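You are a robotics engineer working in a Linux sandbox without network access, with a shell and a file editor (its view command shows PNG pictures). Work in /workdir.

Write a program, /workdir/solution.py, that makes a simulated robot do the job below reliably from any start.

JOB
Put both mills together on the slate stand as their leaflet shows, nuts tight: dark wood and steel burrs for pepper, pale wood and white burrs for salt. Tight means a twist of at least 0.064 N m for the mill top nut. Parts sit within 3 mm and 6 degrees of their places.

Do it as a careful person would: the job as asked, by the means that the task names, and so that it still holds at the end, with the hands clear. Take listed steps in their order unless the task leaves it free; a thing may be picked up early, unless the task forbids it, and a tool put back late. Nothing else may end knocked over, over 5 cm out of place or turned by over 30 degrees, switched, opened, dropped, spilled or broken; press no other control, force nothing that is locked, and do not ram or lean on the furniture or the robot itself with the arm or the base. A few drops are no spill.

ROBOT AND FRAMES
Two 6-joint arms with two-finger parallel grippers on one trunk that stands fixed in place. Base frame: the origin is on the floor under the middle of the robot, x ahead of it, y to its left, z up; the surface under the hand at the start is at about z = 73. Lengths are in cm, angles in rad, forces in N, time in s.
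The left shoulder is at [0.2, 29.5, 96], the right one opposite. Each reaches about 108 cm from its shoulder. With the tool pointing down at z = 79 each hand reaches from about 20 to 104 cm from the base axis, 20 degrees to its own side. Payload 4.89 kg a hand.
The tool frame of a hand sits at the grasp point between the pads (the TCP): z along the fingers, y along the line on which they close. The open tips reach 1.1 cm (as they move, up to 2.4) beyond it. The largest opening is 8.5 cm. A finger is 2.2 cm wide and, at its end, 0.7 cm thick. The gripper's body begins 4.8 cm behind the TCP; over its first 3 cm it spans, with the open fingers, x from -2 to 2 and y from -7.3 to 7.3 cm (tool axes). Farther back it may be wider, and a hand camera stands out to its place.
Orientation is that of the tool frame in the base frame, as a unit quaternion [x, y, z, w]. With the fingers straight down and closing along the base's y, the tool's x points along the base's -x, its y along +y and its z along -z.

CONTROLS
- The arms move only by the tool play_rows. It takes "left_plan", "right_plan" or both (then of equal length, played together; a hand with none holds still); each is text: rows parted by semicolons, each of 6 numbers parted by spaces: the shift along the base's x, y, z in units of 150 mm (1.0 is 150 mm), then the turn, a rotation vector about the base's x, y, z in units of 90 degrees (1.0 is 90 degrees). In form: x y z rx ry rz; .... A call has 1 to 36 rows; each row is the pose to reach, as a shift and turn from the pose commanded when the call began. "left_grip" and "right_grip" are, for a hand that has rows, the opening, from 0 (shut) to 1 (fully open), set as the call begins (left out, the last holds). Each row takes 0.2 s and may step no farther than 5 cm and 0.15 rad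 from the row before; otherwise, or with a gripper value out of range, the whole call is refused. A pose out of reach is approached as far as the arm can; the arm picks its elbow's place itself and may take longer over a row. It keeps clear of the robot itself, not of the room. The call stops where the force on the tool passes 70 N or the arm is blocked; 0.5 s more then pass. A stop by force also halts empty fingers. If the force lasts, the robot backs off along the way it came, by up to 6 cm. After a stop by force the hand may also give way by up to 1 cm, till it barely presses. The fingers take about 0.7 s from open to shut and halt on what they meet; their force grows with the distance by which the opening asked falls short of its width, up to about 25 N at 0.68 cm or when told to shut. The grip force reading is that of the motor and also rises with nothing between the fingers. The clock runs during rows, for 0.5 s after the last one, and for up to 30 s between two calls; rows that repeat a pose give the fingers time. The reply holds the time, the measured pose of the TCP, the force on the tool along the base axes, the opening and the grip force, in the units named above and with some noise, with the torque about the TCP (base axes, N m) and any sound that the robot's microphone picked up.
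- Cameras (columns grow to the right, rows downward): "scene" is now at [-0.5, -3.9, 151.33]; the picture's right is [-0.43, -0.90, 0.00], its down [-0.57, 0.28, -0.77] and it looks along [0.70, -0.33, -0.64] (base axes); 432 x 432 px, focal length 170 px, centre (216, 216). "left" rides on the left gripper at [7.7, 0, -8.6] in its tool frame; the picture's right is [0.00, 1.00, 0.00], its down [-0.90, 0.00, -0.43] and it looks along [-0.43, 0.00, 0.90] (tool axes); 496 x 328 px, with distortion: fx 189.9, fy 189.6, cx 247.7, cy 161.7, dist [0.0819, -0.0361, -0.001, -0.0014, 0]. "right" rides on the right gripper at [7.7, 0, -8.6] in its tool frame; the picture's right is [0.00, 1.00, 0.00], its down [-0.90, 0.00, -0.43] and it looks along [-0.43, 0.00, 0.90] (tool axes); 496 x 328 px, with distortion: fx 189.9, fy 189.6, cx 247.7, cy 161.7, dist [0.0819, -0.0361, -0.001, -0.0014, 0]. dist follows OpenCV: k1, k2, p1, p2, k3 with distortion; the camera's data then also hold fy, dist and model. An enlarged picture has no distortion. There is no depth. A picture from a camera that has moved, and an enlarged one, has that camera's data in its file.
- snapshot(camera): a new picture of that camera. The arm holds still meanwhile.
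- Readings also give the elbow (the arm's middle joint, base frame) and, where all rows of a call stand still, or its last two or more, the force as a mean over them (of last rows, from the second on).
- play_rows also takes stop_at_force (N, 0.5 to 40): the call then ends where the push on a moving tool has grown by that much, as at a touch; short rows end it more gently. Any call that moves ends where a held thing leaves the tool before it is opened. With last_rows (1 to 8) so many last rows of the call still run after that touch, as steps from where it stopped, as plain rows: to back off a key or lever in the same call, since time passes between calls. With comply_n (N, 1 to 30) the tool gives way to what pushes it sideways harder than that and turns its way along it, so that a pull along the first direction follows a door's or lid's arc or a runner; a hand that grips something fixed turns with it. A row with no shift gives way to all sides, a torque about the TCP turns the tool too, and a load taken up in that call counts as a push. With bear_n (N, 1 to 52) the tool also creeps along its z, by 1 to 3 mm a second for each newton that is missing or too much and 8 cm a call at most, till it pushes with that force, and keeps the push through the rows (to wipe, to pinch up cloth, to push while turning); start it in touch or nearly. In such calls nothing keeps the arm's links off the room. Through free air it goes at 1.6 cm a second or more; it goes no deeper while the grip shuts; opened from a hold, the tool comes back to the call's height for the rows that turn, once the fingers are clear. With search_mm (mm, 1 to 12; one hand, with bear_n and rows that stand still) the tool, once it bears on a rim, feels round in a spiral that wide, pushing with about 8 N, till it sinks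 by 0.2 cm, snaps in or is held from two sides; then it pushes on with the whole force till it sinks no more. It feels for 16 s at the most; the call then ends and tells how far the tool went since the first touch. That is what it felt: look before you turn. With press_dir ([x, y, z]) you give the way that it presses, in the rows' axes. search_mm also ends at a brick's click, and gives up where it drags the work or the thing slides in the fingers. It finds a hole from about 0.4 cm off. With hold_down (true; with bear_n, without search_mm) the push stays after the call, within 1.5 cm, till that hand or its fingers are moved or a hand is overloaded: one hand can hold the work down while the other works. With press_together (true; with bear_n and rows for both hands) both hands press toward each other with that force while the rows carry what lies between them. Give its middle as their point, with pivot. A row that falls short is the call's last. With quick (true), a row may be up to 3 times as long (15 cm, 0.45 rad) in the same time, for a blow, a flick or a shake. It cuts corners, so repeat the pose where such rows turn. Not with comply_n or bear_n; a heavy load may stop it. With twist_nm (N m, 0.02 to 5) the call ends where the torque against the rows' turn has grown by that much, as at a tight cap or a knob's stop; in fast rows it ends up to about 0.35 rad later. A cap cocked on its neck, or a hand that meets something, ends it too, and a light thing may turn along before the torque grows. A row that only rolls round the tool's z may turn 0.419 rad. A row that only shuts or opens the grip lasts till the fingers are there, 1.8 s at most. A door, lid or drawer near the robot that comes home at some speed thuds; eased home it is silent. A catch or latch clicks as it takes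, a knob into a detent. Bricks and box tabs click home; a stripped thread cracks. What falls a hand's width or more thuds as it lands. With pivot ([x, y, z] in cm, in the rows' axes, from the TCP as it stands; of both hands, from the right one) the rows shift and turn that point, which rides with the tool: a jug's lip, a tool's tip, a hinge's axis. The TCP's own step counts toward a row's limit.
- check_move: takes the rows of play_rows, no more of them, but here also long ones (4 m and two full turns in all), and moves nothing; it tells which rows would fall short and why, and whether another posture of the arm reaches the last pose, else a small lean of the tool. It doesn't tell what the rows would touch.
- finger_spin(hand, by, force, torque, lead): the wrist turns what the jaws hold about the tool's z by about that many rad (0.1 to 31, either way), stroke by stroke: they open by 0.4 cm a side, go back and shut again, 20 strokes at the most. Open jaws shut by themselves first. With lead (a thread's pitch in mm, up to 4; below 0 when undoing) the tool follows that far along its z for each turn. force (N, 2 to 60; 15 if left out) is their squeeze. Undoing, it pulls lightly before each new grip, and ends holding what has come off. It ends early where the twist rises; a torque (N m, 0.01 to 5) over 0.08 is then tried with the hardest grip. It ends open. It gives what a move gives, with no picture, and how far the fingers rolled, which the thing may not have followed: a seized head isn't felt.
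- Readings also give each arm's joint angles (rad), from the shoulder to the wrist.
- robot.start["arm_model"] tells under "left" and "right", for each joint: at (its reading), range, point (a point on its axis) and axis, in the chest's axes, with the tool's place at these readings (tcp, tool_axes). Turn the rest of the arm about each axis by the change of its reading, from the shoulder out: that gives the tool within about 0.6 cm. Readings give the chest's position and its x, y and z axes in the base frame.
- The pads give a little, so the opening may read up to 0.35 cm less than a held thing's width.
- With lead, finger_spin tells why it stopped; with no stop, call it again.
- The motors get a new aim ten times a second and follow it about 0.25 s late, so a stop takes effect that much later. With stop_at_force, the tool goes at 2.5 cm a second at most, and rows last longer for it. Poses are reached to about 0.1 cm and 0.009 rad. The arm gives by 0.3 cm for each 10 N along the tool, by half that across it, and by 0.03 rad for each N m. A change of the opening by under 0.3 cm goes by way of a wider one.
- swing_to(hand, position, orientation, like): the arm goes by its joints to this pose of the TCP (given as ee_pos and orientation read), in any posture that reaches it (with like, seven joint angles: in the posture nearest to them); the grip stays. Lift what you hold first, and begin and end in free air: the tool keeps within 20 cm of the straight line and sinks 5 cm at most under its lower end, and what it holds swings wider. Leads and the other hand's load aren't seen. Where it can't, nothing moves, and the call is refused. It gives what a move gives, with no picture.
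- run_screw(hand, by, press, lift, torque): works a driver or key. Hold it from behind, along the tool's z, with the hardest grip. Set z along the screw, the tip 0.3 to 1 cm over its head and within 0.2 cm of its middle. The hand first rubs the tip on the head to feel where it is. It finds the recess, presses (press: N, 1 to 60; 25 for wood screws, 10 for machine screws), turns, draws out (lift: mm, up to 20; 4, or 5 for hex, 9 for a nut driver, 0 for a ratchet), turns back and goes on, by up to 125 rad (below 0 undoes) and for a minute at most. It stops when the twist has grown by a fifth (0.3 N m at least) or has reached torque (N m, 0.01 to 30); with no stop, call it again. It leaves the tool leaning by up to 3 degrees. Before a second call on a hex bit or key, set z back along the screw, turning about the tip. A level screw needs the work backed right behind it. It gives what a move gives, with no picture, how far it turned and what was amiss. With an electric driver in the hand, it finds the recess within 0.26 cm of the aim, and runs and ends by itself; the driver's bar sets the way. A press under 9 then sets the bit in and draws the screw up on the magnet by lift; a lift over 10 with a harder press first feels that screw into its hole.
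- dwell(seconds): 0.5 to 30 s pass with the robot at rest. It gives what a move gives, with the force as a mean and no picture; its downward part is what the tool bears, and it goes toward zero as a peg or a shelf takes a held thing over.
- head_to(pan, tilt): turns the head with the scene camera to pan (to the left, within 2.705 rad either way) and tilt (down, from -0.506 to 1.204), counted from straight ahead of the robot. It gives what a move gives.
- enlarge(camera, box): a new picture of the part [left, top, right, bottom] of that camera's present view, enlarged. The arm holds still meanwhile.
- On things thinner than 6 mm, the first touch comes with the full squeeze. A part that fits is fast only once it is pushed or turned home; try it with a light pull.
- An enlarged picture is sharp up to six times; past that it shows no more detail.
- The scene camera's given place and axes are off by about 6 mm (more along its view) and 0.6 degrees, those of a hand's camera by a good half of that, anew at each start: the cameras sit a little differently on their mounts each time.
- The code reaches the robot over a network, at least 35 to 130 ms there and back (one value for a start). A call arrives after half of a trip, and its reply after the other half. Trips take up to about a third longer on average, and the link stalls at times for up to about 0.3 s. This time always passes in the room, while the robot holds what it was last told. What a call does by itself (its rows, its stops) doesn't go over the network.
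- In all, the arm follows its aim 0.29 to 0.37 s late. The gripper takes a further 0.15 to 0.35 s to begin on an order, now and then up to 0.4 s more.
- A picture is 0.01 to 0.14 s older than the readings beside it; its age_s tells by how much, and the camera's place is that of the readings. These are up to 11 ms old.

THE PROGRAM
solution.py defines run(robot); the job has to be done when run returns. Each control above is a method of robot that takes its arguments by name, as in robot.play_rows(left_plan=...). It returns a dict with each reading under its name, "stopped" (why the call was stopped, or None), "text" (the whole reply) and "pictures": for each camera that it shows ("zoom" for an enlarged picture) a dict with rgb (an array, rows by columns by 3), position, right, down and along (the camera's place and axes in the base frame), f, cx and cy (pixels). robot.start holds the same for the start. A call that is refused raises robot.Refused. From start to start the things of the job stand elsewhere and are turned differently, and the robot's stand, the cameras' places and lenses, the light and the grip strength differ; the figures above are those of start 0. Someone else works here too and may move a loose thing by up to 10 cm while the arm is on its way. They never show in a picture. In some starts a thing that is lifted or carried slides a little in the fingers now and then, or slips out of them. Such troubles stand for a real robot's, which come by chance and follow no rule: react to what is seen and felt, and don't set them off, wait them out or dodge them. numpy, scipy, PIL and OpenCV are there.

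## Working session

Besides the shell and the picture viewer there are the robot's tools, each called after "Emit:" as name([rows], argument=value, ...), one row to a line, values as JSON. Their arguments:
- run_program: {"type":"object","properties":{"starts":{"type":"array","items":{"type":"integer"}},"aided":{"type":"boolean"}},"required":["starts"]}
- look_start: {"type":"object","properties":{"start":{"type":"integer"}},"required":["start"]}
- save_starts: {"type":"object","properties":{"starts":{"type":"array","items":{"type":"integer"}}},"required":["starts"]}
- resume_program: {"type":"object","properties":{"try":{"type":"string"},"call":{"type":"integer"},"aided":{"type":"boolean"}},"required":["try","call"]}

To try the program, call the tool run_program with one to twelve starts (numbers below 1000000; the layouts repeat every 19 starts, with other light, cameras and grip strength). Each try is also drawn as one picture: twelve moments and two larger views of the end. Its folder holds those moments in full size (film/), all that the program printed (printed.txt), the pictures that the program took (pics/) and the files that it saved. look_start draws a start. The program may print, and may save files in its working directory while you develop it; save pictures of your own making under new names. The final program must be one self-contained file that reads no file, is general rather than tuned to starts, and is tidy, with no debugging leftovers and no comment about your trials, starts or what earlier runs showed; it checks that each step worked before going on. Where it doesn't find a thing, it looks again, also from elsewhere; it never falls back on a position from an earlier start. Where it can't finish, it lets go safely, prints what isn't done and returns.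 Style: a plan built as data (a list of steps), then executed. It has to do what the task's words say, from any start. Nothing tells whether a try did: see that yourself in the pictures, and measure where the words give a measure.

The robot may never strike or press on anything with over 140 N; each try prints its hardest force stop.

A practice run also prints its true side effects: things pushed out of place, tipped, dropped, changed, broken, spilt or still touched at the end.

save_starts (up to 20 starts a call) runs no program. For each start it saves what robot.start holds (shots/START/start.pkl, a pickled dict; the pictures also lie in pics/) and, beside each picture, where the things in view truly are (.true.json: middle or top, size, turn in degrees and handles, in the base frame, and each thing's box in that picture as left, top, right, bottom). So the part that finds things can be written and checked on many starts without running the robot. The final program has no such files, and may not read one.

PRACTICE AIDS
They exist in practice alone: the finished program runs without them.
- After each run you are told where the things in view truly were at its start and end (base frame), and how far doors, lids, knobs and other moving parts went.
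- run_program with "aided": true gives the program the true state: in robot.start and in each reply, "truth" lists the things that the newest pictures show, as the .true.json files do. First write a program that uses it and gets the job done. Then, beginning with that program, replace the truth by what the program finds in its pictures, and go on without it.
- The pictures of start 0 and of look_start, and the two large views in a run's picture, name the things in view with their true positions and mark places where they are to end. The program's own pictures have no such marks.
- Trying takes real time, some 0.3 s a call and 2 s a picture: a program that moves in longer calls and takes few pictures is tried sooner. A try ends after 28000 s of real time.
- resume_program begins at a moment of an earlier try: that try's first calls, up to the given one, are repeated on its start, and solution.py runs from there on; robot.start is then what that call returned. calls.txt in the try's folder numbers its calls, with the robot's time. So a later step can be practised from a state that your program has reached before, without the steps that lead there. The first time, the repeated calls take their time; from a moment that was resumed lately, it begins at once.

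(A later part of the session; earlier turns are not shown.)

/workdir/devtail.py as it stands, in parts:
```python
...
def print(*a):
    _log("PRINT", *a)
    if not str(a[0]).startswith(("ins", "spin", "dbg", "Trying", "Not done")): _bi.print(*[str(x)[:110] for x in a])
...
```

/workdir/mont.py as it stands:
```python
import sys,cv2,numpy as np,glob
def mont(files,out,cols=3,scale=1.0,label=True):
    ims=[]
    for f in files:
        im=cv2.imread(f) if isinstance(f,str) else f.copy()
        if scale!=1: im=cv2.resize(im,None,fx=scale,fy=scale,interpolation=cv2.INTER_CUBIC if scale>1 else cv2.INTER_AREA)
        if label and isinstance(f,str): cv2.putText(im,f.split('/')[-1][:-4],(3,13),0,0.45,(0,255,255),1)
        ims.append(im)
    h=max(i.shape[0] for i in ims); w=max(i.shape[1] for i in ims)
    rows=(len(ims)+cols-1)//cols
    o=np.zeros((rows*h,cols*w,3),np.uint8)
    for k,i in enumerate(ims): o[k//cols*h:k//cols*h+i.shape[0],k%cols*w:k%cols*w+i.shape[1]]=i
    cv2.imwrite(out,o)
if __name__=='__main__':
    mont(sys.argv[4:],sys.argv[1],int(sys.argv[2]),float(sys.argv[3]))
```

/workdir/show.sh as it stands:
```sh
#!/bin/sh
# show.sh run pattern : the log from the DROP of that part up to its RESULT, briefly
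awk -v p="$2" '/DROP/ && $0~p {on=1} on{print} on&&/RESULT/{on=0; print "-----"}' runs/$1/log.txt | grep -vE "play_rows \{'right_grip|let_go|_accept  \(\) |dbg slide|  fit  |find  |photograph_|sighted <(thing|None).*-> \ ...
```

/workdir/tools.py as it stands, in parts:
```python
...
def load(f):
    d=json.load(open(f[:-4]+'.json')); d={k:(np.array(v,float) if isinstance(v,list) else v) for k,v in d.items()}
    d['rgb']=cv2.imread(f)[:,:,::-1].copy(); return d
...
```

```bash
cd /workdir && cat src/c_vision.py; cat devtail.py stress.py build.sh
```

```text
# ---------------------------------------------------------------- pictures

LOG = np.log(np.arange(256, dtype=np.float32) + 10)
BRIGHT, YELLOW = np.float32([0.33, 0.34, 0.33]), np.float32([1.0, 0.0, -1.0])


def level_of(blur):
    """The step, in half octaves, of a blur in pixels, and by how much an image so blurred can be thinned."""
    level = max(0, int(round(2 * np.log2(max(blur, 1e-3)))))
    return level, 2 ** max((level - 1) // 2, 0)


class Picture:
    """An enlarged picture of the hand camera, placed with the measured error of the camera's mount."""

    def __init__(self, shot, mount):
        self.rgb = np.ascontiguousarray(shot["rgb"])
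        self.given_eye = np.array(shot["position"], float)
        self.given_axes = np.array([shot["right"], shot["down"], shot["along"]], float).T
        self.f, self.middle = float(shot["f"]), np.array([shot["cx"], shot["cy"]], float)
        self.size = np.array(self.rgb.shape[1::-1])
        self.fields = {}
        self.cover = np.zeros(self.rgb.shape[:2], np.uint8)
        self.remount(mount)

    def remount(self, mount):
        self.eye = self.given_eye + self.given_axes @ mount[:3]
        self.axes = self.given_axes @ Rotation.from_rotvec(mount[3:]).as_matrix()

    def local(self, points):
        return (points - self.eye) @ self.axes

    def pixels(self, local):
        return local[..., :2] * (self.f / np.maximum(local[..., 2:], 1.0)) + self.middle

    def project(self, points):
        local = self.local(points)
        return self.pixels(local), local[..., 2]

    def holds(self, pixels, border=2):
        u, v = pixels[..., 0], pixels[..., 1]
        right, bottom = (float(n - 1 - border) for n in self.size)
        return (u > border) & (v > border) & (u < right) & (v < bottom)

    def ray(self, pixel):
        return unit(self.axes @ np.append((pixel - self.middle) / self.f, 1.0))

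    def without(self, filled, drawn=()):
        """This picture, with all that some things hide and the edges of some others left out."""
        rest = copy.copy(self)
        rest.fields, rest.cover = {}, self.cover.copy()
        for thing in (*filled, *drawn):
            points = thing.origin + thing.shape.hull() @ thing.frame.T
            if thing in drawn and thing.kind:
                points = thing.shape.edges(thing.origin, thing.frame, self.eye, 64)[0]
            pixels, depth = self.project(points)
            if not (depth > 8).any():
                continue
            corners, border = pixels[depth > 8].round().astype(np.int32), self.f / depth[depth > 8].mean()
            if thing in drawn:
                cv2.polylines(rest.cover, np.stack([corners, corners], 1), False, 1, int(0.45 * border) + 1)
            else:
                cv2.fillConvexPoly(rest.cover, cv2.convexHull(corners), 1)
                cv2.polylines(rest.cover, [cv2.convexHull(corners)], True, 1, int(0.5 * border) + 1)
        return rest

    def field(self, pixels, blur):
        """Edge directions as doubled angles, of length 1 on a clear edge and 0 on plain ground."""
        level, thin = level_of(blur)
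        if level not in self.fields:
            sigma = 2 ** (level / 2)
            fine = max(1.0, 0.4 * sigma)
            smooth = cv2.GaussianBlur(cv2.LUT(self.rgb, LOG), (0, 0), fine)
            gx, gy = (cv2.Sobel(smooth, cv2.CV_32F, *order, scale=fine / 8) for order in ((1, 0), (0, 1)))
            xx, yy, xy = ((a * b) @ BRIGHT for a, b in ((gx, gx), (gy, gy), (gx, gy)))
            steep = np.sqrt(xx + yy)
            around = cv2.GaussianBlur(steep, (0, 0), 2 * fine)
            ridge = (steep - around).clip(0) * (self.cover == 0)
            ridge /= ridge + 0.006 + 0.05 * around
            field = np.dstack([xx - yy, 2 * xy]) * (ridge / (xx + yy + 1e-9))[..., None]
            field = cv2.GaussianBlur(field, (0, 0), 0.7 * sigma)[::thin, ::thin] * min(sigma, 2.5) ** 0.5
            self.fields[level] = np.int16(field * 8000)
        return sample(self.fields[level], pixels / thin) / np.float32(8000)

    def speckle(self, pixels, blur, scale):
        """From 0 on plain ground and on single edges to 1 on patches of detail as fine as a spring's wire."""
        scale, (level, thin) = 2 ** (round(3 * np.log2(scale)) / 3), level_of(blur)
        if (scale, "sharp") not in self.fields:
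            grey, fine = cv2.LUT(self.rgb, LOG) @ BRIGHT, max(0.6, 0.02 * scale)
            detail = (cv2.GaussianBlur(grey, (0, 0), fine) - cv2.GaussianBlur(grey, (0, 0), 2.2 * fine)) ** 2
            detail = cv2.GaussianBlur(detail, (0, 0), 1.4 * fine)
            noise = np.clip(12 * float(np.median(detail[::4, ::4])), 0.024 ** 2, 0.04 ** 2)
            detail = np.uint8(255 * detail / (detail + noise))
            for operation, radius in ((cv2.MORPH_CLOSE, 0.16), (cv2.MORPH_OPEN, 0.36)):
                disc = cv2.getStructuringElement(cv2.MORPH_ELLIPSE, (2 * round(radius * scale) + 1,) * 2)
                detail = cv2.morphologyEx(detail, operation, disc)
            self.fields[scale, "sharp"] = detail
        if (scale, level) not in self.fields:
            blurred = cv2.GaussianBlur(self.fields[scale, "sharp"], (0, 0), 0.7 * 2 ** (level / 2))
            self.fields[scale, level] = blurred[::thin, ::thin].copy()
        return sample(self.fields[scale, level], pixels / thin) / np.float32(255)


def sample(image, pixels):
    """The image's values at a table of pixels."""
    return cv2.remap(image, np.asarray(pixels, np.float32), None, cv2.INTER_LINEAR)


def match(shape, origin, frame, pictures, shifts, spins=None, blur=0.06):
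    """For each shift and spin of a shape, how well its edges lie on those of the pictures (1 at best)."""
    total, weight, whole = np.zeros((len(shifts), 2)), np.zeros((len(shifts), 2)), 1e-6
    turns = None if spins is None else Rotation.from_rotvec(spins).as_matrix() - np.eye(3)
    edges = {}
    for picture in pictures:
        eye = tuple(picture.eye)
        if eye not in edges:
            edges[eye] = shape.edges(origin, frame, picture.eye, 40 if blur < 0.15 else 24)
        points, along, strength = edges[eye]
        local = picture.local(points)
        if len(points) == 0 or local[:, 2].min() < 3:
            continue
        scale = picture.f / local[:, 2].mean()
        line = picture.pixels(local + along @ picture.axes) - picture.pixels(local)
        length = np.hypot(*line.T)
        angle = 2 * np.arctan2(line[:, 1], line[:, 0]).astype(np.float32)
        share = (strength * length / scale).astype(np.float32)
        moved = np.float32(local.T)[:, None] + np.float32(shifts @ picture.axes).T[..., None]
        if spins is not None:
            moved += (np.float32(picture.axes.T @ turns) @ np.float32(points - origin).T).transpose(1, 0, 2)
        zoom = picture.f / np.maximum(moved[2], 1)
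        pixels = cv2.merge([moved[k] * zoom + float(picture.middle[k]) for k in (0, 1)])
        inside = picture.holds(pixels)
        if not inside.any():
            continue
        inside &= sample(picture.cover, pixels) == 0
        if shape.speckled:
            inside &= (inside.mean(1) > 0.6)[:, None]
            seen = picture.speckle(pixels, blur * scale, scale)
        else:
            seen = picture.field(pixels, blur * scale)
            seen = -seen[..., 0] * np.cos(angle) - seen[..., 1] * np.sin(angle)
        shares = np.c_[share, -share].clip(0)
        total += (seen * inside) @ shares
        weight += inside.astype(np.float32) @ shares
        whole = np.maximum(whole, shares.sum(0))
    return total / np.maximum(weight, 0.7 * whole) @ (1, -1)


def slide(direction):
    return np.r_[direction, 0, 0, 0]


def swing(axis, lever, arm=(0, 0, 0)):
    """A turn that moves things by 1 cm at the lever's length, about a point at arm from the origin."""
    return np.r_[np.cross(arm, axis), axis] / lever


FLAT = [slide([1, 0, 0]), slide([0, 1, 0])]
SPACE = FLAT + [slide(UP)]


def refine(shape, origin, frame, pictures, free, span=0.4, step=0.2, finest=0.012):
    """Move a shape in the free ways till it fits the pictures best. Returns origin, frame and match."""
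    free = np.array(free, float)
    reach = np.broadcast_to(np.ceil(np.asarray(span) / step), len(free))
    while step > finest:
        moves = grid(*(np.arange(-n, n + 1) for n in reach)) * step @ free
        spins = moves[:, 3:] if free[:, 3:].any() else None
        best = moves[np.argmax(match(shape, origin, frame, pictures, moves[:, :3], spins, max(0.8 * step, 0.04)))]
        origin, frame = origin + best[:3], turn(best[3:], 1) @ frame
        reach, step = np.full(len(free), 2 if len(free) < 5 else 1), step / 2
    return origin, frame, float(match(shape, origin, frame, pictures, np.zeros((1, 3)))[0])


def showing(pictures, point, margin=0.0):
    """The pictures that show a point, or come within margin of it."""
    places = ((picture, *picture.project(point)) for picture in pictures)
    return [picture for picture, pixel, depth in places if depth > 4 and picture.holds(pixel, -margin * picture.f / depth)]


def tones(picture, points, middle, clear):
    """Brightness, redness and yellowness of points, as logarithms against the table round about."""
    around = np.array([np.r_[middle[:2], TABLE] + (clear + out) * heading(a)
                       for a in np.linspace(0, 2 * np.pi, 24, endpoint=False) for out in (1, 2, 3.5, 5)])
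    values = []
    for these in (points, around):
        pixels = picture.project(these)[0]
        red, green, blue = LOG[sample(picture.rgb, pixels[None])[0].T]
        values.append(np.where(picture.holds(pixels)[:, None], np.c_[green, red - green, green - blue], np.nan))
    if np.isnan(values[1]).all():
        return values[0] * np.nan
    return values[0] - np.nanmedian(values[1], 0)


MAP_STEP = 0.3
MAP = np.stack(np.meshgrid(np.arange(15, 120, MAP_STEP), np.arange(-90, 42, MAP_STEP), indexing="ij"), -1)


def plan_slopes(pictures, height, colour):
    """A map of a level plane: along x and y, how steeply a mix of colours rises there."""
    points = np.dstack([MAP, np.full(MAP.shape[:2], height)])
    total, count = np.zeros(MAP.shape, np.float32), np.zeros(MAP.shape[:2], np.float32)
    for picture in pictures:
        pixels, depth = picture.project(points)
        inside = picture.holds(pixels, 7) & (depth > 4)
        plan = sample(cv2.GaussianBlur(cv2.LUT(picture.rgb, LOG) @ colour, (0, 0), 2.5), pixels.clip(-9, 9999))
        total += np.tanh(np.dstack(np.gradient(plan)) / 0.07) * inside[..., None]
        count += inside
    return total / np.maximum(count, 1)[..., None]


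def plan_search(outline, slopes, yaws, count=3, where=None):
    """The best places (x, y, yaw, match) for a level outline along whose right side the colour is higher."""
    best, best_yaw = np.full(MAP.shape[:2], -1, np.float32), np.zeros(MAP.shape[:2])
    half = int(np.abs(np.hypot(*outline.points[:, :2].T)).max() / MAP_STEP) + 2
    for yaw in yaws:
        frame = turn(UP, yaw)
        cells = np.round((outline.points @ frame.T)[:, :2] / MAP_STEP).astype(int) + half
        kernel = np.zeros((2 * half + 1, 2 * half + 1, 2), np.float32)
        np.add.at(kernel, tuple(cells.T), np.cross(outline.along @ frame.T, UP)[:, :2])
        score = sum(cv2.filter2D(slopes[..., k], -1, kernel[..., k], borderType=cv2.BORDER_CONSTANT) for k in (0, 1))
        score /= np.linalg.norm(outline.along, axis=1).sum()
        best_yaw[score > best] = yaw
        best = np.maximum(best, score)
    if where is not None:
        best[~where] = -1
    found = []
    for _ in range(count):
        cell = np.unravel_index(np.argmax(best), best.shape)
        found.append((*MAP[cell], best_yaw[cell], float(best[cell])))
        best[np.linalg.norm(MAP - MAP[cell], axis=2) < 3] = -1
    return found



# ================================================================ development only
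import pickle as _pickle, sys as _sys, time as _time, functools as _ft, traceback as _tb, builtins as _bi
np.set_printoptions(precision=2, suppress=True, linewidth=200)
_LOG = open("log.txt", "w"); _S = dict(calls=0, t=0, stack=[], job=None, pics=[], n=0)
def _log(*a): _bi.print(f"[{_S['calls']} t{_S['t']:.0f}]", *a, file=_LOG, flush=True)
def print(*a):
    _log("PRINT", *a)
    if not str(a[0]).startswith(("ins", "spin", "dbg", "Trying", "Not done")): _bi.print(*[str(x)[:110] for x in a])
class _Robot:
    def __init__(s, r): s.r = r; s.start = r.start; s.Refused = r.Refused
    def __getattr__(s, name):
        def call(**k):
            rep = getattr(s.r, name)(**k); _S['calls'] += 1; _S['t'] = rep.get('t', _S['t'])
            if name == 'enlarge':
                j = _S['job']; h = j.hand; z = rep['pictures']['zoom']
                _S['pics'].append(dict(call=_S['calls'], stack=list(_S['stack']), truth=rep.get('truth'), place=h.place, frame=h.frame, mount=h.mount, eye=z['position'],
                    load=h.load and (h.load.kind.name, h.load.origin, h.load.frame), stand=(j.bench.stand.origin, j.bench.stand.frame), width=h.width,
                    fitted={a: [k.name for k in b] for a, b in j.bench.fitted.items()}))
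            elif name != 'play_rows' or rep.get('stopped') or 'right_grip' in k:
                _log('   ', name, {a: b for a, b in k.items() if 'plan' not in a}, rep['right_ee_pos'], 'w', rep['right_width'], 'gf', rep.get('right_grip_force'), 'f', rep['right_ft_force'], 'm', rep['right_moment'], (rep.get('stopped') or '')[:130], {a: b for a, b in rep.items() if a in ('fingers rolled', 'strokes')})
            if name != 'enlarge' and 'sound' in rep.get('text', ''): _log('   SOUND', [l for l in rep['text'].split('\n') if 'sound' in l])
            return rep
        return call
def _brief(a):
    if isinstance(a, Thing): return f"<{a.kind.name if a.kind else 'thing'} {None if a.origin is None else a.middle} z{0 if a.frame is None else a.axis[2]:.2f}>"
    if isinstance(a, Grasp): return f'G[c{a.cost:.1f} {_brief(a.part)} {_brief(a.pose)} pitch{np.degrees(pitch_of(a.load)):.0f}]'
    if isinstance(a, np.ndarray) and a.ndim == 2: return ''
    if isinstance(a, float): return f'{a:.2f}'
    if isinstance(a, Kind): return a.name
    if isinstance(a, np.ndarray) and a.shape == (5,): return f"pose{a[:3]}{np.degrees(a[3:]).round()}"
    if isinstance(a, (list, tuple)): return '(' + ', '.join(_brief(x) for x in a) + ')' if len(a) < 5 else f'list{len(a)}'
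    return '' if isinstance(a, (Job, Bench, Picture)) else str(a)
def _wrap(cls, name, after=None):
    f = getattr(cls, name); static = isinstance(cls.__dict__[name], staticmethod)
    def g(*a, **k):
        text = ' '.join(_brief(x) for x in a); _S['stack'].append((name, text)); t = _time.process_time()
        if cls is Job: _log(' ' * len(_S['stack']) + name, text)
        try:
            r = f(*a, **k)
            if r is not None or after: _log(' ' * len(_S['stack']) + name, text if cls is not Job else '', '->', _brief(r) if r is not None else '', after(*a) if after else '', f'cpu{_time.process_time() - t:.0f}')
            return r
        finally: _S['stack'].pop()
    setattr(cls, name, staticmethod(g) if static else g)
for _n in [n for n, f in vars(Job).items() if callable(f) and n not in ('__init__', 'travel', 'tour', 'close_ups', 'best', 'perform', 'open_wide')]: _wrap(Job, _n)
_wrap(Bench, 'sighted', lambda *a: '.'); _wrap(Bench, 'find_stand'); _wrap(Bench, 'inspect', lambda b, p, q: _brief(p)); _wrap(Bench, '_search'); _wrap(Bench, '_accept')
_wrap(Bench, 'find_room', lambda b, *a: [w.origin for w in b.walls] + [b.leaflet.origin])
_init = Job.__init__
def _init2(s, robot): _init(s, robot); _S['job'] = s
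Job.__init__ = _init2
_run = run
PATIENCE = 2500
def run(robot):
    try: _run(_Robot(robot))
    except Exception: _log(_tb.format_exc()); _bi.print(_tb.format_exc()[-600:])
    import resource; _log('END MB', resource.getrusage(0).ru_maxrss // 1024, 'cpu', round(_time.process_time()))
    _pickle.dump(_S['pics'], open('pics.pkl', 'wb'))

# ---- development only: forced drops
import os as _os
_rng = np.random.default_rng(int.from_bytes(_os.urandom(4), "big")); _armed = [False]
_insert = Job.insert
def _insert2(s, side):
    h = s.hand
    if _armed[0]:
        _armed[0] = False; boss = s.bench.boss(side); way = unit((boss - h.place) * (1, 1, 0))
        for _ in range(20):
            pose = shifted(h.pose, _rng.uniform(0, 0.6) * (boss - h.place) * (1, 1, 0) + _rng.uniform(3, 11) * UP)
            if _rng.random() < 0.6: pose[4] += _rng.uniform(-0.6, 0.6)
            rows = shifted(pose, np.array([0.5, 1.5, 3, 4.6, 6.2])[:, None] * way)
            if gaps(np.r_[[pose], rows], h.width + 1.5, s.bench.solids(), h.load).min() > 2: break
        else: return _insert(s, side)
        _log('DROP', h.load.kind.name, _brief(pose)); s.travel(pose)
        h.play(rows, right_grip=min((h.width + 1.2) / 8.5, 1))
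    return _insert(s, side)
Job.insert = _insert2
def _run(robot):
    global PATIENCE
    job, plan = Job(robot), make_plan(); job.perform(plan[0]); job.perform(plan[1]); res = []
    m = int(_rng.integers(2))
    for step in plan[2:6] + plan[6 + m:16:2]:
        t = job.hand.time
        if t > 1800: break
        _armed[0] = a = _rng.random() < {SHAFT: 0.8, FOOT: 0.3, HEAD: 1.0}.get(step.arguments[1].shape, 0.15); PATIENCE = t + 700
        try: job.perform(step); ok = True
        except Lost as e: ok = False; _log('LOST', e)
        _log('RESULT', step.what, a, ok, round(job.hand.time - t))
        if a or not ok: res.append(f"{step.arguments[1].name} {'ok' if ok else 'FAIL'} {job.hand.time - t:.0f}")
        if not ok and step.arguments[0] == plan[2 + m].arguments[0]: break
    PATIENCE = 9999; job.perform(plan[-1]); _bi.print('; '.join(res))
#!/bin/sh
# build.sh [dev [extra]]
cd /workdir; cat src/*.py > solution.py
[ "$1" = dev ] && cat devtail.py $2 >> solution.py
python -m py_compile solution.py && wc -l solution.py
```

```bash
cd /workdir && ./show.sh 016_start75 "dark head" 190 | head -120
```

```text
[468 t1088] DROP dark head pose[ 49.93 -19.64 87.29][ 0. -14.]
[471 t1094] PRINT Trying again: the dark head slipped out of the fingers.
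[481 t1112] search (, , ) 0.80
[481 t1112] sighted <white burr ring [ 58.01 -18.4 73.6 ] z1.00> (, , ) 0.60 -> . 
[481 t1112] _search (<dark head [ 54.8 -23.78 86.2 ] z0.97>, <white burr ring [ 58.01 -18.4 73.6 ] z1.00>) upright (, , ) -> list13 
[481 t1112] _search (<dark head [ 54.8 -23.78 86.2 ] z0.97>, <white burr ring [ 58.01 -18.4 73.6 ] z1.00>) lying (, , ) -> list24 
[481 t1112] _search (<dark head [ 54.8 -23.78 86.2 ] z0.97>, <white burr ring [ 58.01 -18.4 73.6 ] z1.00>) on top (, , ) -> list24 
[481 t1112] _search (<dark head [ 54.8 -23.78 86.2 ] z0.97>, <white burr ring [ 58.01 -18.4 73.6 ] z1.00>) leaning (, , ) -> list31 
[481 t1112] _accept (<dark head [ 54.8 -23.78 86.2 ] z0.97>, <white burr ring [ 58.01 -18.4 73.6 ] z1.00>) list33 -> ((<white burr ring [ 58.76 -18.18 73.6 ] z1.00>, 2.23), (<dark head [ 54.
[481 t1112] examine <dark head [ 54.4 -20.04 74.7 ] z-1.00>
[486 t1152] inspect <dark head [ 54.4 -20.04 74.7 ] z-1.00> (, ) -> <dark head [ 54.44 -20.04 74.7 ] z-1.00> 
[486 t1152] examine <white burr ring [ 58.76 -18.18 73.6 ] z1.00>
[491 t1168] inspect <white burr ring [ 58.76 -18.18 73.6 ] z1.00> (, ) -> <white burr ring [ 58.8 -18.16 73.6 ] z1.00> 
[491 t1168] _accept (<dark head [ 54.44 -20.04 74.7 ] z-1.00>, <white burr ring [ 58.8 -18.16 73.6 ] z1.00>) ((1.49, white burr ring, [ 59.78 -48.51 74.8 ], ), (1.13, white burr ring, [39.73
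[491 t1168] choose dark head [ 62.91 -31.05 84.6 ]
[491 t1168] choose -> (G[c3.0 <dark head [ 54.44 -20.04 74.7 ] z-1.00> pose[ 53.31 -19.84 75.97][-10. -40.] pitch140], False) 
[491 t1168] take G[c3.0 <dark head [ 54.44 -20.04 74.7 ] z-1.00> pose[ 53.31 -19.84 75.97][-10. -40.] pitch140]
[495 t1206] sighted <dark head [ 54.44 -20.04 74.7 ] z-1.00> () 0.30 -> [ 54.46 -19.99 76.4 ] . 
[502 t1218] set_down 
[506 t1235] play_rows {'stop_at_force': 4} [63.36, -22.78, 76.26] w 4.85 gf 20.7 f [-0.5, 0.3, 1.5] m [-0.03, -0.01, 0.0] STOP14 
[508 t1238] examine <dark head [ 63.31 -24.26 75.44] z0.19>
[515 t1253] inspect <dark head [ 63.31 -24.26 75.44] z0.19> (, ) -> <dark head [ 63.35 -24.73 75.37] z-0.10> 
[515 t1253] choose dark head [ 62.91 -31.05 84.6 ]
[515 t1253] choose -> (G[c2.9 <dark head [ 63.35 -24.73 75.37] z-0.10> pose[ 63.36 -24.37 77.08][-92. -15.] pitch-111], False) 
[515 t1253] take G[c2.9 <dark head [ 63.35 -24.73 75.37] z-0.10> pose[ 63.36 -24.37 77.08][-92. -15.] pitch-111]
[522 t1285] set_down 
[528 t1304] examine <dark head [ 55.72 -35.4 75.44] z0.19>
[533 t1314] inspect <dark head [ 55.72 -35.4 75.44] z0.19> (, ) -> <dark head [ 56.21 -34.94 75.34] z-0.07> 
[533 t1314] choose dark head [ 62.91 -31.05 84.6 ]
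[533 t1314] choose -> (G[c2.3 <dark head [ 56.21 -34.94 75.34] z-0.07> pose[ 56.15 -34.94 77.11][-2. -5.] pitch-99], False) 
[533 t1314] take G[c2.3 <dark head [ 56.21 -34.94 75.34] z-0.07> pose[ 56.15 -34.94 77.11][-2. -5.] pitch-99]
[540 t1339] set_down 
[546 t1354] examine <dark head [ 55.55 -35.41 75.44] z0.19>
[552 t1365] inspect <dark head [ 55.55 -35.41 75.44] z0.19> (, ) -> <dark head [ 55.93 -35.48 75.34] z-0.10> 
[552 t1365] choose dark head [ 62.91 -31.05 84.6 ]
[552 t1365] choose -> (G[c1.8 <dark head [ 55.93 -35.48 75.34] z-0.10> pose[ 56.03 -35.49 77.12][-3. 0.] pitch-96], False) 
[552 t1365] take G[c1.8 <dark head [ 55.93 -35.48 75.34] z-0.10> pose[ 56.03 -35.49 77.12][-3. 0.] pitch-96]
[563 t1396] set_down 
[569 t1410] examine <dark head [ 55.62 -35.3 75.44] z0.19>
[575 t1421] inspect <dark head [ 55.62 -35.3 75.44] z0.19> (, ) -> <dark head [ 56. -35.3 75.34] z-0.10> 
[575 t1421] choose dark head [ 62.91 -31.05 84.6 ]
[575 t1421] choose -> (G[c1.9 <dark head [ 56. -35.3 75.34] z-0.10> pose[ 56.1 -35.3 77.11][-2. 0.] pitch-96], False) 
[575 t1421] take G[c1.9 <dark head [ 56. -35.3 75.34] z-0.10> pose[ 56.1 -35.3 77.11][-2. 0.] pitch-96]
[585 t1454] set_down 
[589 t1466] play_rows {'stop_at_force': 4} [54.97, -35.28, 77.34] w 4.69 gf 19.8 f [-0.1, -0.7, -0.1] m [-0.03, 0.02, 0.01] STOP14 
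[591 t1469] examine <dark head [ 55.55 -35.3 75.44] z0.19>
[597 t1479] inspect <dark head [ 55.55 -35.3 75.44] z0.19> (, ) -> <dark head [ 55.79 -35.29 75.38] z-0.10> 
[597 t1479] choose dark head [ 62.91 -31.05 84.6 ]
[597 t1479] choose -> (G[c1.6 <dark head [ 55.79 -35.29 75.38] z-0.10> pose[ 55.89 -35.3 77.16][-3. 0.] pitch-96], False) 
[597 t1479] take G[c1.6 <dark head [ 55.79 -35.29 75.38] z-0.10> pose[ 55.89 -35.3 77.16][-3. 0.] pitch-96]
[608 t1512] set_down 
[614 t1527] examine <dark head [ 55.71 -35.27 75.44] z0.19>
[620 t1538] inspect <dark head [ 55.71 -35.27 75.44] z0.19> (, ) -> <dark head [ 56.19 -35.27 75.26] z-0.10> 
[620 t1538] choose dark head [ 62.91 -31.05 84.6 ]
[620 t1538] choose -> (G[c2.3 <dark head [ 56.19 -35.27 75.26] z-0.10> pose[ 56.13 -35.26 77.03][-3. -5.] pitch-101], False) 
[620 t1538] take G[c2.3 <dark head [ 56.19 -35.27 75.26] z-0.10> pose[ 56.13 -35.26 77.03][-3. -5.] pitch-101]
[626 t1566] set_down 
[632 t1580] examine <dark head [ 55.68 -35.51 75.44] z0.19>
[639 t1594] inspect <dark head [ 55.68 -35.51 75.44] z0.19> (, ) -> <dark head [ 56.16 -35.5 75.32] z-0.10> 
[639 t1594] choose dark head [ 62.91 -31.05 84.6 ]
[639 t1594] choose -> (G[c2.3 <dark head [ 56.16 -35.5 75.32] z-0.10> pose[ 56.26 -35.51 77.1 ][-2. 0.] pitch-96], False) 
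[639 t1594] take G[c2.3 <dark head [ 56.16 -35.5 75.32] z-0.10> pose[ 56.26 -35.51 77.1 ][-2. 0.] pitch-96]
[647 t1624] set_down 
[653 t1638] examine <dark head [ 55.65 -35.28 75.44] z0.19>
[660 t1651] inspect <dark head [ 55.65 -35.28 75.44] z0.19> (, ) -> <dark head [ 55.94 -35.28 75.28] z-0.11> 
[660 t1651] choose dark head [ 62.91 -31.05 84.6 ]
[660 t1651] choose -> (G[c1.9 <dark head [ 55.94 -35.28 75.28] z-0.11> pose[ 55.88 -35.28 77.05][-2. -5.] pitch-101], False) 
[660 t1651] take G[c1.9 <dark head [ 55.94 -35.28 75.28] z-0.11> pose[ 55.88 -35.28 77.05][-2. -5.] pitch-101]
[666 t1675] set_down 
[672 t1689] examine <dark head [ 55.71 -35.48 75.44] z0.19>
[679 t1702] inspect <dark head [ 55.71 -35.48 75.44] z0.19> (, ) -> <dark head [ 55.96 -35.52 75.34] z-0.11> 
[679 t1702] choose dark head [ 62.91 -31.05 84.6 ]
[679 t1702] choose -> (G[c1.8 <dark head [ 55.96 -35.52 75.34] z-0.11> pose[ 56.06 -35.52 77.11][-3. 0.] pitch-96], False) 
[679 t1702] take G[c1.8 <dark head [ 55.96 -35.52 75.34] z-0.11> pose[ 56.06 -35.52 77.11][-3. 0.] pitch-96]
[690 t1735] set_down 
[696 t1749] examine <dark head [ 55.74 -35.3 75.44] z0.19>
[702 t1760] inspect <dark head [ 55.74 -35.3 75.44] z0.19> (, ) -> <dark head [ 56.09 -35.3 75.3 ] z-0.12> 
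[702 t1760] choose dark head [ 62.91 -31.05 84.6 ]
[702 t1760] choose -> (G[c2.1 <dark head [ 56.09 -35.3 75.3 ] z-0.12> pose[ 56.04 -35.29 77.06][-3. -5.] pitch-102], False) 
[702 t1760] take G[c2.1 <dark head [ 56.09 -35.3 75.3 ] z-0.12> pose[ 56.04 -35.29 77.06][-3. -5.] pitch-102]
[708 t1791] LOST it did not work after many tries
[708 t1791] RESULT fit the dark head of the pepper mill True False 722
-----
```

```bash
cd /workdir && ./show.sh 016_start70 "steel burr" 190 | head -100
```

```text
[152 t269] DROP steel burr shaft pose[ 68.32 -27.76 93.07][-0. -0.]
[156 t276] PRINT Trying again: the steel burr shaft slipped out of the fingers.
[166 t295] search (, , ) 0.80
[166 t295] _search (<steel burr shaft [ 62.24 -27.2 89.99] z1.00>) upright (, , ) -> ((0.19, steel burr shaft, [ 73.12 -28.47 73.6 ], )) 
[166 t295] _search (<steel burr shaft [ 62.24 -27.2 89.99] z1.00>) lying (, , ) -> list12 
[166 t295] _search (<steel burr shaft [ 62.24 -27.2 89.99] z1.00>) on top (, , ) -> list12 
[166 t295] _search (<steel burr shaft [ 62.24 -27.2 89.99] z1.00>) leaning (, , ) -> list11 
[166 t295] _accept (<steel burr shaft [ 62.24 -27.2 89.99] z1.00>) list12 -> ((<steel burr shaft [46.74 -2.68 73.67] z-0.06>, 1.61)) 
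[166 t295] examine <steel burr shaft [46.74 -2.68 73.67] z-0.06>
[172 t337] inspect <steel burr shaft [46.74 -2.68 73.67] z-0.06> (, ) -> <steel burr shaft [46.74 -2.68 73.67] z-0.06> 
[172 t337] _accept (<steel burr shaft [46.74 -2.68 73.67] z-0.06>) list9 -> ((<steel burr shaft [ 66.06 -56.17 73.67] z-0.06>, 1.32)) 
[172 t337] examine <steel burr shaft [ 66.06 -56.17 73.67] z-0.06>
[176 t351] inspect <steel burr shaft [ 66.06 -56.17 73.67] z-0.06> (, ) -> <steel burr shaft [ 66.06 -56.17 73.67] z-0.06> 
[176 t351] _accept (<steel burr shaft [ 66.06 -56.17 73.67] z-0.06>) list8 -> ((<steel burr shaft [49.85 -2.76 73.67] z-0.06>, 1.26)) 
[176 t351] examine <steel burr shaft [49.85 -2.76 73.67] z-0.06>
[180 t364] inspect <steel burr shaft [49.85 -2.76 73.67] z-0.06> (, ) -> <steel burr shaft [49.85 -2.76 73.67] z-0.06> 
[180 t364] _accept (<steel burr shaft [49.85 -2.76 73.67] z-0.06>) list6 -> ((<steel burr shaft [47.69 -5.28 75.28] z-0.22>, 1.24)) 
[180 t364] examine <steel burr shaft [47.69 -5.28 75.28] z-0.22>
[186 t376] inspect <steel burr shaft [47.69 -5.28 75.28] z-0.22> (, ) -> <steel burr shaft [47.69 -5.28 75.28] z-0.22> 
[186 t376] _accept (<steel burr shaft [47.69 -5.28 75.28] z-0.22>) list5 -> ((<steel burr shaft [ 60.57 -41.97 73.67] z-0.06>, 1.00)) 
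[186 t376] examine <steel burr shaft [ 60.57 -41.97 73.67] z-0.06>
[192 t390] inspect <steel burr shaft [ 60.57 -41.97 73.67] z-0.06> (, ) -> <steel burr shaft [ 60.57 -41.97 73.67] z-0.06> 
[192 t390] _accept (<steel burr shaft [ 60.57 -41.97 73.67] z-0.06>) ((0.97, steel burr shaft, [ 70.11 -40.77 74.06], ), (0.82, steel burr shaft, [ 69.5 -56.59 74.06], )) -> ((<steel burr sh
[192 t390] examine <steel burr shaft [ 66.66 -50.59 73.67] z-0.06>
[197 t405] inspect <steel burr shaft [ 66.66 -50.59 73.67] z-0.06> (, ) -> <steel burr shaft [ 66.66 -50.59 73.67] z-0.06> 
[197 t405] _accept (<steel burr shaft [ 66.66 -50.59 73.67] z-0.06>) ((0.97, steel burr shaft, [ 70.11 -40.77 74.06], )) -> () 
[197 t405] seated <steel burr shaft [ 66.66 -50.59 73.67] z-0.06> -1
[199 t410] PRINT dbg glance steel burr shaft [-0.03 0.02 -0.94] 0.04
[202 t417] PRINT dbg glance steel burr shaft [0.47 0.81 0.87] 0.1
[202 t417] PRINT dbg seated steel burr shaft [0.01 0.08 0.34] 0.03 1.1
[202 t417] seated -> False 
[252 t451] search list36 0.90
[252 t451] _search (<steel burr shaft [ 66.66 -50.59 73.67] z-0.06>) upright list36 -> ((0.19, steel burr shaft, [ 72.89 -28.77 73.6 ], )) 
[252 t451] _search (<steel burr shaft [ 66.66 -50.59 73.67] z-0.06>) lying list36 -> list12 
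[252 t451] _search (<steel burr shaft [ 66.66 -50.59 73.67] z-0.06>) on top list36 -> list12 
[252 t451] _search (<steel burr shaft [ 66.66 -50.59 73.67] z-0.06>) leaning list36 -> list10 
[252 t451] _accept (<steel burr shaft [ 66.66 -50.59 73.67] z-0.06>) ((1.13, steel burr shaft, [ 96.73 -10.5 74.06], )) -> ((<steel burr shaft [97.75 -3.94 73.67] z-0.06>, 1.13)) 
[252 t451] examine <steel burr shaft [97.75 -3.94 73.67] z-0.06>
[258 t492] inspect <steel burr shaft [97.75 -3.94 73.67] z-0.06> (, ) -> <steel burr shaft [97.75 -3.94 73.67] z-0.06> 
[258 t492] _accept (<steel burr shaft [97.75 -3.94 73.67] z-0.06>) () -> () 
[307 t535] search list36 0.80
[307 t535] _search (<steel burr shaft [97.75 -3.94 73.67] z-0.06>) upright list36 -> ((0.15, steel burr shaft, [ 72.85 -27.87 73.6 ], )) 
[307 t535] _search (<steel burr shaft [97.75 -3.94 73.67] z-0.06>) lying list36 -> list12 
[307 t535] _search (<steel burr shaft [97.75 -3.94 73.67] z-0.06>) on top list36 -> list12 
[307 t535] _search (<steel burr shaft [97.75 -3.94 73.67] z-0.06>) leaning list36 -> list5 
[307 t535] _accept (<steel burr shaft [97.75 -3.94 73.67] z-0.06>) ((0.95, steel burr shaft, [ 53.3 -42.47 73.45], ), (0.93, steel burr shaft, [ 54.07 -41.09 75.76], ), (0.87, steel burr sha
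[307 t535] examine <steel burr shaft [ 59.95 -42.6 73.67] z0.03>
[313 t580] inspect <steel burr shaft [ 59.95 -42.6 73.67] z0.03> (, ) -> <steel burr shaft [ 59.95 -42.6 73.67] z0.03> 
[313 t580] _accept (<steel burr shaft [ 59.95 -42.6 73.67] z0.03>) ((0.87, steel burr shaft, [ 74.21 -41.76 75.81], )) -> ((<steel burr shaft [ 67.57 -41.65 75.6 ] z-0.03>, 0.87)) 
[313 t580] examine <steel burr shaft [ 67.57 -41.65 75.6 ] z-0.03>
[319 t596] inspect <steel burr shaft [ 67.57 -41.65 75.6 ] z-0.03> (, ) -> <steel burr shaft [ 67.57 -41.65 75.6 ] z-0.03> 
[319 t596] _accept (<steel burr shaft [ 67.57 -41.65 75.6 ] z-0.03>) () -> () 
[367 t632] search list36 0.60
[367 t632] _search (<steel burr shaft [ 67.57 -41.65 75.6 ] z-0.03>) upright list36 -> ((0.17, steel burr shaft, [ 72.93 -28.74 73.6 ], )) 
[367 t632] _search (<steel burr shaft [ 67.57 -41.65 75.6 ] z-0.03>) lying list36 -> list12 
[367 t632] _search (<steel burr shaft [ 67.57 -41.65 75.6 ] z-0.03>) on top list36 -> list12 
[367 t632] _search (<steel burr shaft [ 67.57 -41.65 75.6 ] z-0.03>) leaning list36 -> list5 
[367 t632] _accept (<steel burr shaft [ 67.57 -41.65 75.6 ] z-0.03>) ((1.21, steel burr shaft, [ 96.69 -10.5 74.06], ), (0.66, steel burr shaft, [ 57.05 -40.87 76.05], ), (0.61, steel burr s
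[367 t632] examine <steel burr shaft [97.71 -3.94 73.67] z-0.06>
[371 t670] inspect <steel burr shaft [97.71 -3.94 73.67] z-0.06> (, ) -> <steel burr shaft [97.71 -3.94 73.67] z-0.06> 
[371 t670] _accept (<steel burr shaft [97.71 -3.94 73.67] z-0.06>) ((0.66, steel burr shaft, [ 57.05 -40.87 76.05], ), (0.61, steel burr shaft, [ 74.68 -34.46 74.06], )) -> ((<steel burr sha
[371 t670] examine <steel burr shaft [ 57.15 -34.23 76.27] z0.03>
[376 t687] inspect <steel burr shaft [ 57.15 -34.23 76.27] z0.03> (, ) -> <steel burr shaft [ 57.15 -34.23 76.27] z0.03> 
[376 t687] _accept (<steel burr shaft [ 57.15 -34.23 76.27] z0.03>) ((0.61, steel burr shaft, [ 74.68 -34.46 74.06], )) -> ((<steel burr shaft [ 74.76 -27.83 73.67] z-0.06>, 0.61)) 
[376 t687] examine <steel burr shaft [ 74.76 -27.83 73.67] z-0.06>
[382 t705] inspect <steel burr shaft [ 74.76 -27.83 73.67] z-0.06> (, ) -> <steel burr shaft [ 74.76 -27.83 73.67] z-0.06> 
[382 t705] _accept (<steel burr shaft [ 74.76 -27.83 73.67] z-0.06>) () -> () 
[382 t705] LOST the steel burr shaft is nowhere to be seen
[382 t705] RESULT fit the steel burr shaft of the pepper mill True False 455
-----
```

```bash
cd /workdir && ls runs/016_start70 runs/016_start70/film runs/016_start70/pics | head -40; cat dev.py; cat t27.py t28.py t29.py
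```

```text
runs/016_start70:
calls.txt
film
film.png
log.txt
pics
pics.pkl
printed.txt
solution.py

runs/016_start70/film:
00_0s.png
01_24s.png
02_50s.png
03_74s.png
04_136s.png
05_170s.png
06_207s.png
07_256s.png
08_351s.png
09_444s.png
10_572s.png
11_713s.png

runs/016_start70/pics:
000_left.json
000_left.png
000_right.json
000_right.png
000_scene.json
000_scene.png
005_zoom.json
005_zoom.png
006_zoom.json
006_zoom.png
007_zoom.json
007_zoom.png
008_zoom.json
008_zoom.png
009_zoom.json
import json,cv2,numpy as np,glob,pickle,os,time,sys
np.set_printoptions(precision=3,suppress=True,linewidth=170)
for f in sorted(glob.glob('/workdir/src/*.py')): exec(compile(open(f).read(),f,'exec'))
from mont import mont
def raw(f):
    d=json.load(open(f[:-4]+'.json')); d={k:(np.array(v,float) if isinstance(v,list) else v) for k,v in d.items()}
    d['rgb']=cv2.imread(f)[:,:,::-1].copy(); return d
def draw(pic,items,scale=2,im=None,col=(0,255,0)):
    if im is None: im=cv2.resize(np.ascontiguousarray(pic.rgb[:,:,::-1]),None,fx=scale,fy=scale,interpolation=cv2.INTER_CUBIC)
    for shape,o,F in items:
        P,T,w=shape.edges(o,F,pic.eye,96)
        u,z=pic.project(P)
        for q,ww in zip((u+0.5)*scale-0.5,w):
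            if np.all(np.abs(q)<5000): cv2.circle(im,(int(round(q[0])),int(round(q[1]))),0 if scale<2 else 1,col if ww>0.75 else (255,128,0),-1)
    return im
MOUNTS=pickle.load(open('/workdir/mounts.pkl','rb'))
def survey(st,cal=True):
    return [Picture(raw(f),MOUNTS[st] if cal else np.zeros(6)) for f in sorted(glob.glob(f'/workdir/runs/010_start{st}/pics/*zoom.png'))[:24]]
def truth(st):
    from layouts import things
    T=pickle.load(open(f'/workdir/runs/010_start{st}/truth.pkl','rb'))
    for t in things(st):
        if not any(t['name']==o['name'] and np.linalg.norm(np.array(t['centre'])-o['centre'])<0.5 for o in T): T.append(t)
    return T

NAME={'steel burr shaft':STEEL_SHAFT,'ceramic burr shaft':WHITE_SHAFT,'steel burr ring':STEEL_RING,'ceramic burr ring':WHITE_RING,'foot ring':FOOT_RING,'burr spring':BURR_SPRING,'pepper mill body':DARK_BODY,'salt mill body':PALE_BODY,'top bearing':TOP_BEARING,'pepper mill head':DARK_HEAD,'salt mill head':PALE_HEAD,'mill top nut':TOP_NUT}
KIND={k.name:k for k in NAME.values()}
import re,itertools
class Shot(dict):
    __getattr__=dict.get
    def pic(s): return Picture(raw(s['file']),s['mount'])
def shots(run):
    D=[Shot(d) for d in pickle.load(open(f'/workdir/runs/{run}/pics.pkl','rb'))]
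    fs=sorted(glob.glob(f'/workdir/runs/{run}/pics/*zoom.png'),key=lambda f:int(os.path.basename(f).split('_')[0]))
    assert len(fs)==len(D),(len(fs),len(D))
    for d,f in zip(D,fs): d['file']=f; d['what'],d['args']=d['stack'][-1]; d['run']=run
    return D
def groups(run,what):
    out=[]
    for k,g in itertools.groupby(shots(run),key=lambda d:(d.what,d.args,str(d.stack[:-1]))):
        if k[0]==what: out.append(list(g))
    return out
def parse(args):
    m=re.search(r'<([a-z ]+) \[([^\]]*)\] z(\S+)>',args); return KIND[m[1]],np.array(m[2].split(),float),float(m[3])
# table of the drops of a stress run, with the true resting state; saves drops.pkl
from dev import *
R=[]
for run in sorted(os.path.basename(p) for p in glob.glob(f'/workdir/runs/{sys.argv[1]}_start*')):
    L=open(f'/workdir/runs/{run}/log.txt').read().split('\n'); D=shots(run)
    for i,l in enumerate(L):
        m=re.match(r'\[(\d+) t(\d+)\] PRINT Trying again: the (.*) slipped',l)
        if not m: continue
        call=int(m[1]); k=KIND[m[3]]; res=next((x for x in L[i:] if 'RESULT' in x),'- - -').split()[-2:]
        forced=any('DROP' in x for x in L[max(i-4,0):i])
        before=[d for d in D if d.call<call][-1]; after=[d for d in D if d.call>call and d.what=='photograph_around'][:3]
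        old=[t for d in D if d.call<call for t in d.truth or [] if NAME.get(t['name']) is k]
        later=[d for d in D if d.call>call]
        new=[t for d in later[:45] for t in d.truth or [] if NAME.get(t['name']) is k and not any(np.linalg.norm(np.subtract(t['centre'],o['centre']))<0.25 for o in old)]
        first,last=(new[0],[t for t in new if np.linalg.norm(np.subtract(t['centre'],new[0]['centre']))<9][:3][-1]) if new else (None,None)
        print(run[4:],call,k.name,'forced' if forced else 'REAL',res,*((first['centre'],first['tilt'],'' if first['centre']==last['centre'] else last['centre']) if new else ('?',)))
        R.append(dict(run=run,call=call,kind=k.name,truth=first,ok=res[0],files=[d.file for d in after]))
pickle.dump(R,open(f'/workdir/drops{sys.argv[1]}.pkl','wb'))
# builds cases015.pkl: for each drop, what the bench would know + picture files
from dev import *
R=pickle.load(open('drops015.pkl','rb')); out=[]; fixed={}
for r in R:
    D=shots(r['run'])
    if r['run'] not in fixed:
        m=D[60].mount; ps=[Picture(raw(d.file),m) for d in D[:36]]; B=Bench(MILLS.values()); B.find_room(ps); B.find_holders(ps)
        fixed[r['run']]=dict(leaflet=(B.leaflet.origin,B.leaflet.frame),walls=[(w.origin,w.frame) for w in B.walls],holders=[(h.origin,h.frame) for h in B.holders if h.sure])
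    around=[d for d in D if d.file in r['files']]; last=around[-1]
    T=[]
    for d in reversed([d for d in D if d.call<=last.call]):
        for t in d.truth or []:
            k=NAME.get(t['name'])
            if k and sum(o['name']==t['name'] for o in T)<sum(k in ks for _,ks in MILLS.values()) and not any(o['name']==t['name'] and np.linalg.norm(np.subtract(o['centre'],t['centre']))<1 for o in T): T.append(t)
    after=[d for d in D if d.call>last.call]
    end=next((i for i,d in enumerate(after) if d.fitted!=last.fitted),len(after))
    table=[[d.file for d in g] for w,g in itertools.groupby(after[:end],key=lambda d:d.what) if w=='photograph_table']
    out.append(dict(r,**fixed[r['run']],stand=last.stand,fitted=last.fitted,mount=last.mount,T=T,table=table))
    print(r['run'],r['call'],r['kind'],len(T),len(fixed[r['run']]['holders']),[len(t) for t in table])
pickle.dump(out,open('cases015.pkl','wb'))
# leaning search prototype on the drop cases
from dev import *
import copy
C=pickle.load(open('cases015.pkl','rb'))
def case(c):
    B=Bench(MILLS.values()); B.stand.put(*c['stand'],True); B.leaflet.put(*c['leaflet']); B.walls=[Thing(WALL,o,f,sure=True) for o,f in c['walls']]
    for h,(o,f) in zip(B.holders,c['holders']): h.put(o,f)
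    kind=KIND[c['kind']]
    for side,names in c['fitted'].items():
        for n in names: B.add(next(p for p in B.loose if p.kind.name==n),side)
    for t in c['T']:
        k=NAME[t['name']]; m=np.array(t['centre'])
        if k is kind and np.linalg.norm(m-c['truth']['centre'])<0.6: continue
        if any(flat_distance(m,B.boss(s))<1 for s in (-1,1)) and m[2]>75.5: continue
        p=next((p for p in B.loose if p.kind is k and not p.sure),None)
        if p is None or (k is kind and sum(q.kind is k and not q.sure for q in B.loose)<2): continue
        F=turn(UP,rad(t['yaw']))@turn((0,1,0),rad(t['tilt'])); p.put(m-F[:,2]*k.shape.height/2,F)
    part=next(p for p in B.loose if p.kind is kind and not p.sure)
    B.loose=[p for p in B.loose if p.sure or p is part]
    return B,part,[Picture(raw(f),c['mount']) for f in c['files']]
def without(p,things):
    q=copy.copy(p); q.fields={}; mask=p.hidden_by([t for t in things if t.kind or t.shape is LEAFLET])
    for t in things:
        if t.shape in (STAND,HOLDER):
            px,d=p.project(t.origin+t.shape.hull()@t.frame.T)
            for u,z in zip(px,d):
                if z>8 and np.abs(u).max()<3000: cv2.circle(mask,tuple(int(round(v)) for v in u),int(0.28*p.f/z+0.5),1,-1)
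    q.cover=mask; return q
if __name__=='__main__':
    ims=[]
    for i,c in enumerate(C):
        k=KIND[c['kind']]
        if k.shape is SHAFT or min(abs(c['truth']['tilt']-a) for a in (0,*k.rests))>4:
            B,part,ps=case(c); p=ps[1]; q=without(p,B.solids()); im=p.rgb[:,:,::-1].copy(); im[q.cover>0]=im[q.cover>0]*0.6+np.array([0,0,100])
            cv2.putText(im,f"{i} {c['run'][4:]} {c['truth']['tilt']}",(3,15),0,0.5,(0,255,255),1); ims.append(im)
    print(len(ims)); mont(ims[:12],'/tmp/a.png',4,0.9); 
```

```bash
cd /workdir && OMP_NUM_THREADS=1 timeout 500 python t27.py 016 && cat > t38.py <<'E'
from dev import *
R=pickle.load(open('drops016.pkl','rb')); ims=[]
for r in R:
    if r['ok']=='False' or (r['run'] in('016_start67','016_start73') and 'shaft' in r['kind']):
        if 'head' in r['kind']: continue
        for f in r['files']:
            im=cv2.imread(f); cv2.putText(im,f"{r['run'][4:]} {r['call']} {r['truth'] and r['truth']['tilt']}",(3,15),0,0.5,(0,255,255),1); ims.append(im)
print(len(ims)); mont(ims[:15],'/tmp/a.png',3,0.9)
E
python t38.py
```

```text
start57 152 white burr shaft forced ['True', '207'] [77.8, -29.1, 75.3] 76 
start57 280 pale body forced ['True', '399'] [72.2, -43.6, 75.5] 91 
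start57 334 pale body REAL ['True', '399'] [45.5, -35.8, 76.8] 0 
start58 110 foot ring REAL ['True', '385'] [54.0, -13.7, 73.8] 180 
start58 281 steel burr shaft forced ['True', '342'] [69.1, -18.7, 77.0] 56 
start58 643 dark head forced ['True', '132'] [46.6, 12.3, 74.7] 0 
start59 122 steel burr shaft forced ['True', '298'] [74.1, -27.1, 76.5] 63 
start59 228 white burr shaft forced ['True', '242'] [73.8, -35.2, 76.0] 68 
start59 443 dark head forced ['True', '146'] [58.1, -11.5, 74.7] 0 
start60 78 foot ring forced ['True', '174'] [61.2, -37.3, 73.8] 0 
start60 135 foot ring forced ['True', '133'] [64.5, -37.4, 76.2] 0 
start60 185 steel burr shaft forced ['False', '936'] [78.2, -27.5, 79.6] 0 
start61 191 steel burr shaft forced ['False', '734'] [93.4, -17.4, 78.5] 37 
start61 528 white burr shaft forced ['True', '256'] [83.2, -23.5, 74.5] 84 
start61 725 pale head forced ['True', '250'] [91.9, -44.3, 74.7] 180 
start63 73 foot ring forced ['True', '178'] [59.9, -9.9, 73.8] 0 
start63 127 foot ring forced ['True', '211'] [55.4, -16.9, 73.8] 180 
start63 201 steel burr shaft forced ['True', '358'] [72.7, -18.2, 76.5] 104 
start63 347 white burr shaft forced ['True', '229'] [70.5, -30.6, 75.7] 89 
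start63 521 dark head forced ['True', '140'] [49.5, -6.9, 74.7] 0 
start65 219 pale body forced ['True', '146'] [49.4, -47.2, 76.8] 0 
start65 359 pale head forced ['True', '178'] [50.9, -39.0, 74.7] 0 
start67 76 foot ring forced ['True', '177'] [44.4, -31.6, 73.8] 0 
start67 180 white burr shaft forced ['True', '875'] [66.9, -36.3, 75.7] 89 
start67 695 pale head forced ['True', '147'] [43.2, -29.2, 74.7] 0 
start69 98 foot ring forced ['True', '230'] [62.0, -46.5, 73.8] 180 
start69 186 steel burr shaft forced ['True', '364'] [61.4, -14.0, 73.7] 93 
start69 357 white burr shaft forced ['True', '313'] [73.1, -28.5, 75.4] 83 
start69 479 steel burr ring forced ['True', '155'] [55.1, -8.7, 73.6] 0 
start69 563 dark body forced ['True', '205'] [69.4, 7.0, 75.5] 91 
start69 637 top bearing forced ['True', '144'] [44.2, -18.0, 73.8] 0 
start69 683 dark head forced ['True', '134'] [42.6, -23.8, 74.7] 0 
start70 156 steel burr shaft forced ['False', '455'] [67.6, -27.8, 82.0] 0 
start73 171 foot ring forced ['True', '368'] [38.8, -25.4, 73.8] 180 
start73 253 steel burr shaft forced ['True', '560'] [70.1, -29.4, 75.4] 101 
start73 295 steel burr shaft REAL ['True', '560'] [56.2, -8.9, 73.7] 93 
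start73 491 white burr shaft forced ['True', '183'] [67.1, -46.0, 73.7] 93 
start73 658 pale head forced ['True', '145'] [46.4, -52.7, 74.7] 0 
start75 133 steel burr shaft forced ['True', '328'] [65.6, -35.7, 76.1] 80 
start75 275 white burr shaft forced ['True', '231'] [60.8, -42.3, 77.3] 90 
start75 471 dark head forced ['False', '722'] [54.5, -20.0, 74.7] 180 
21
```

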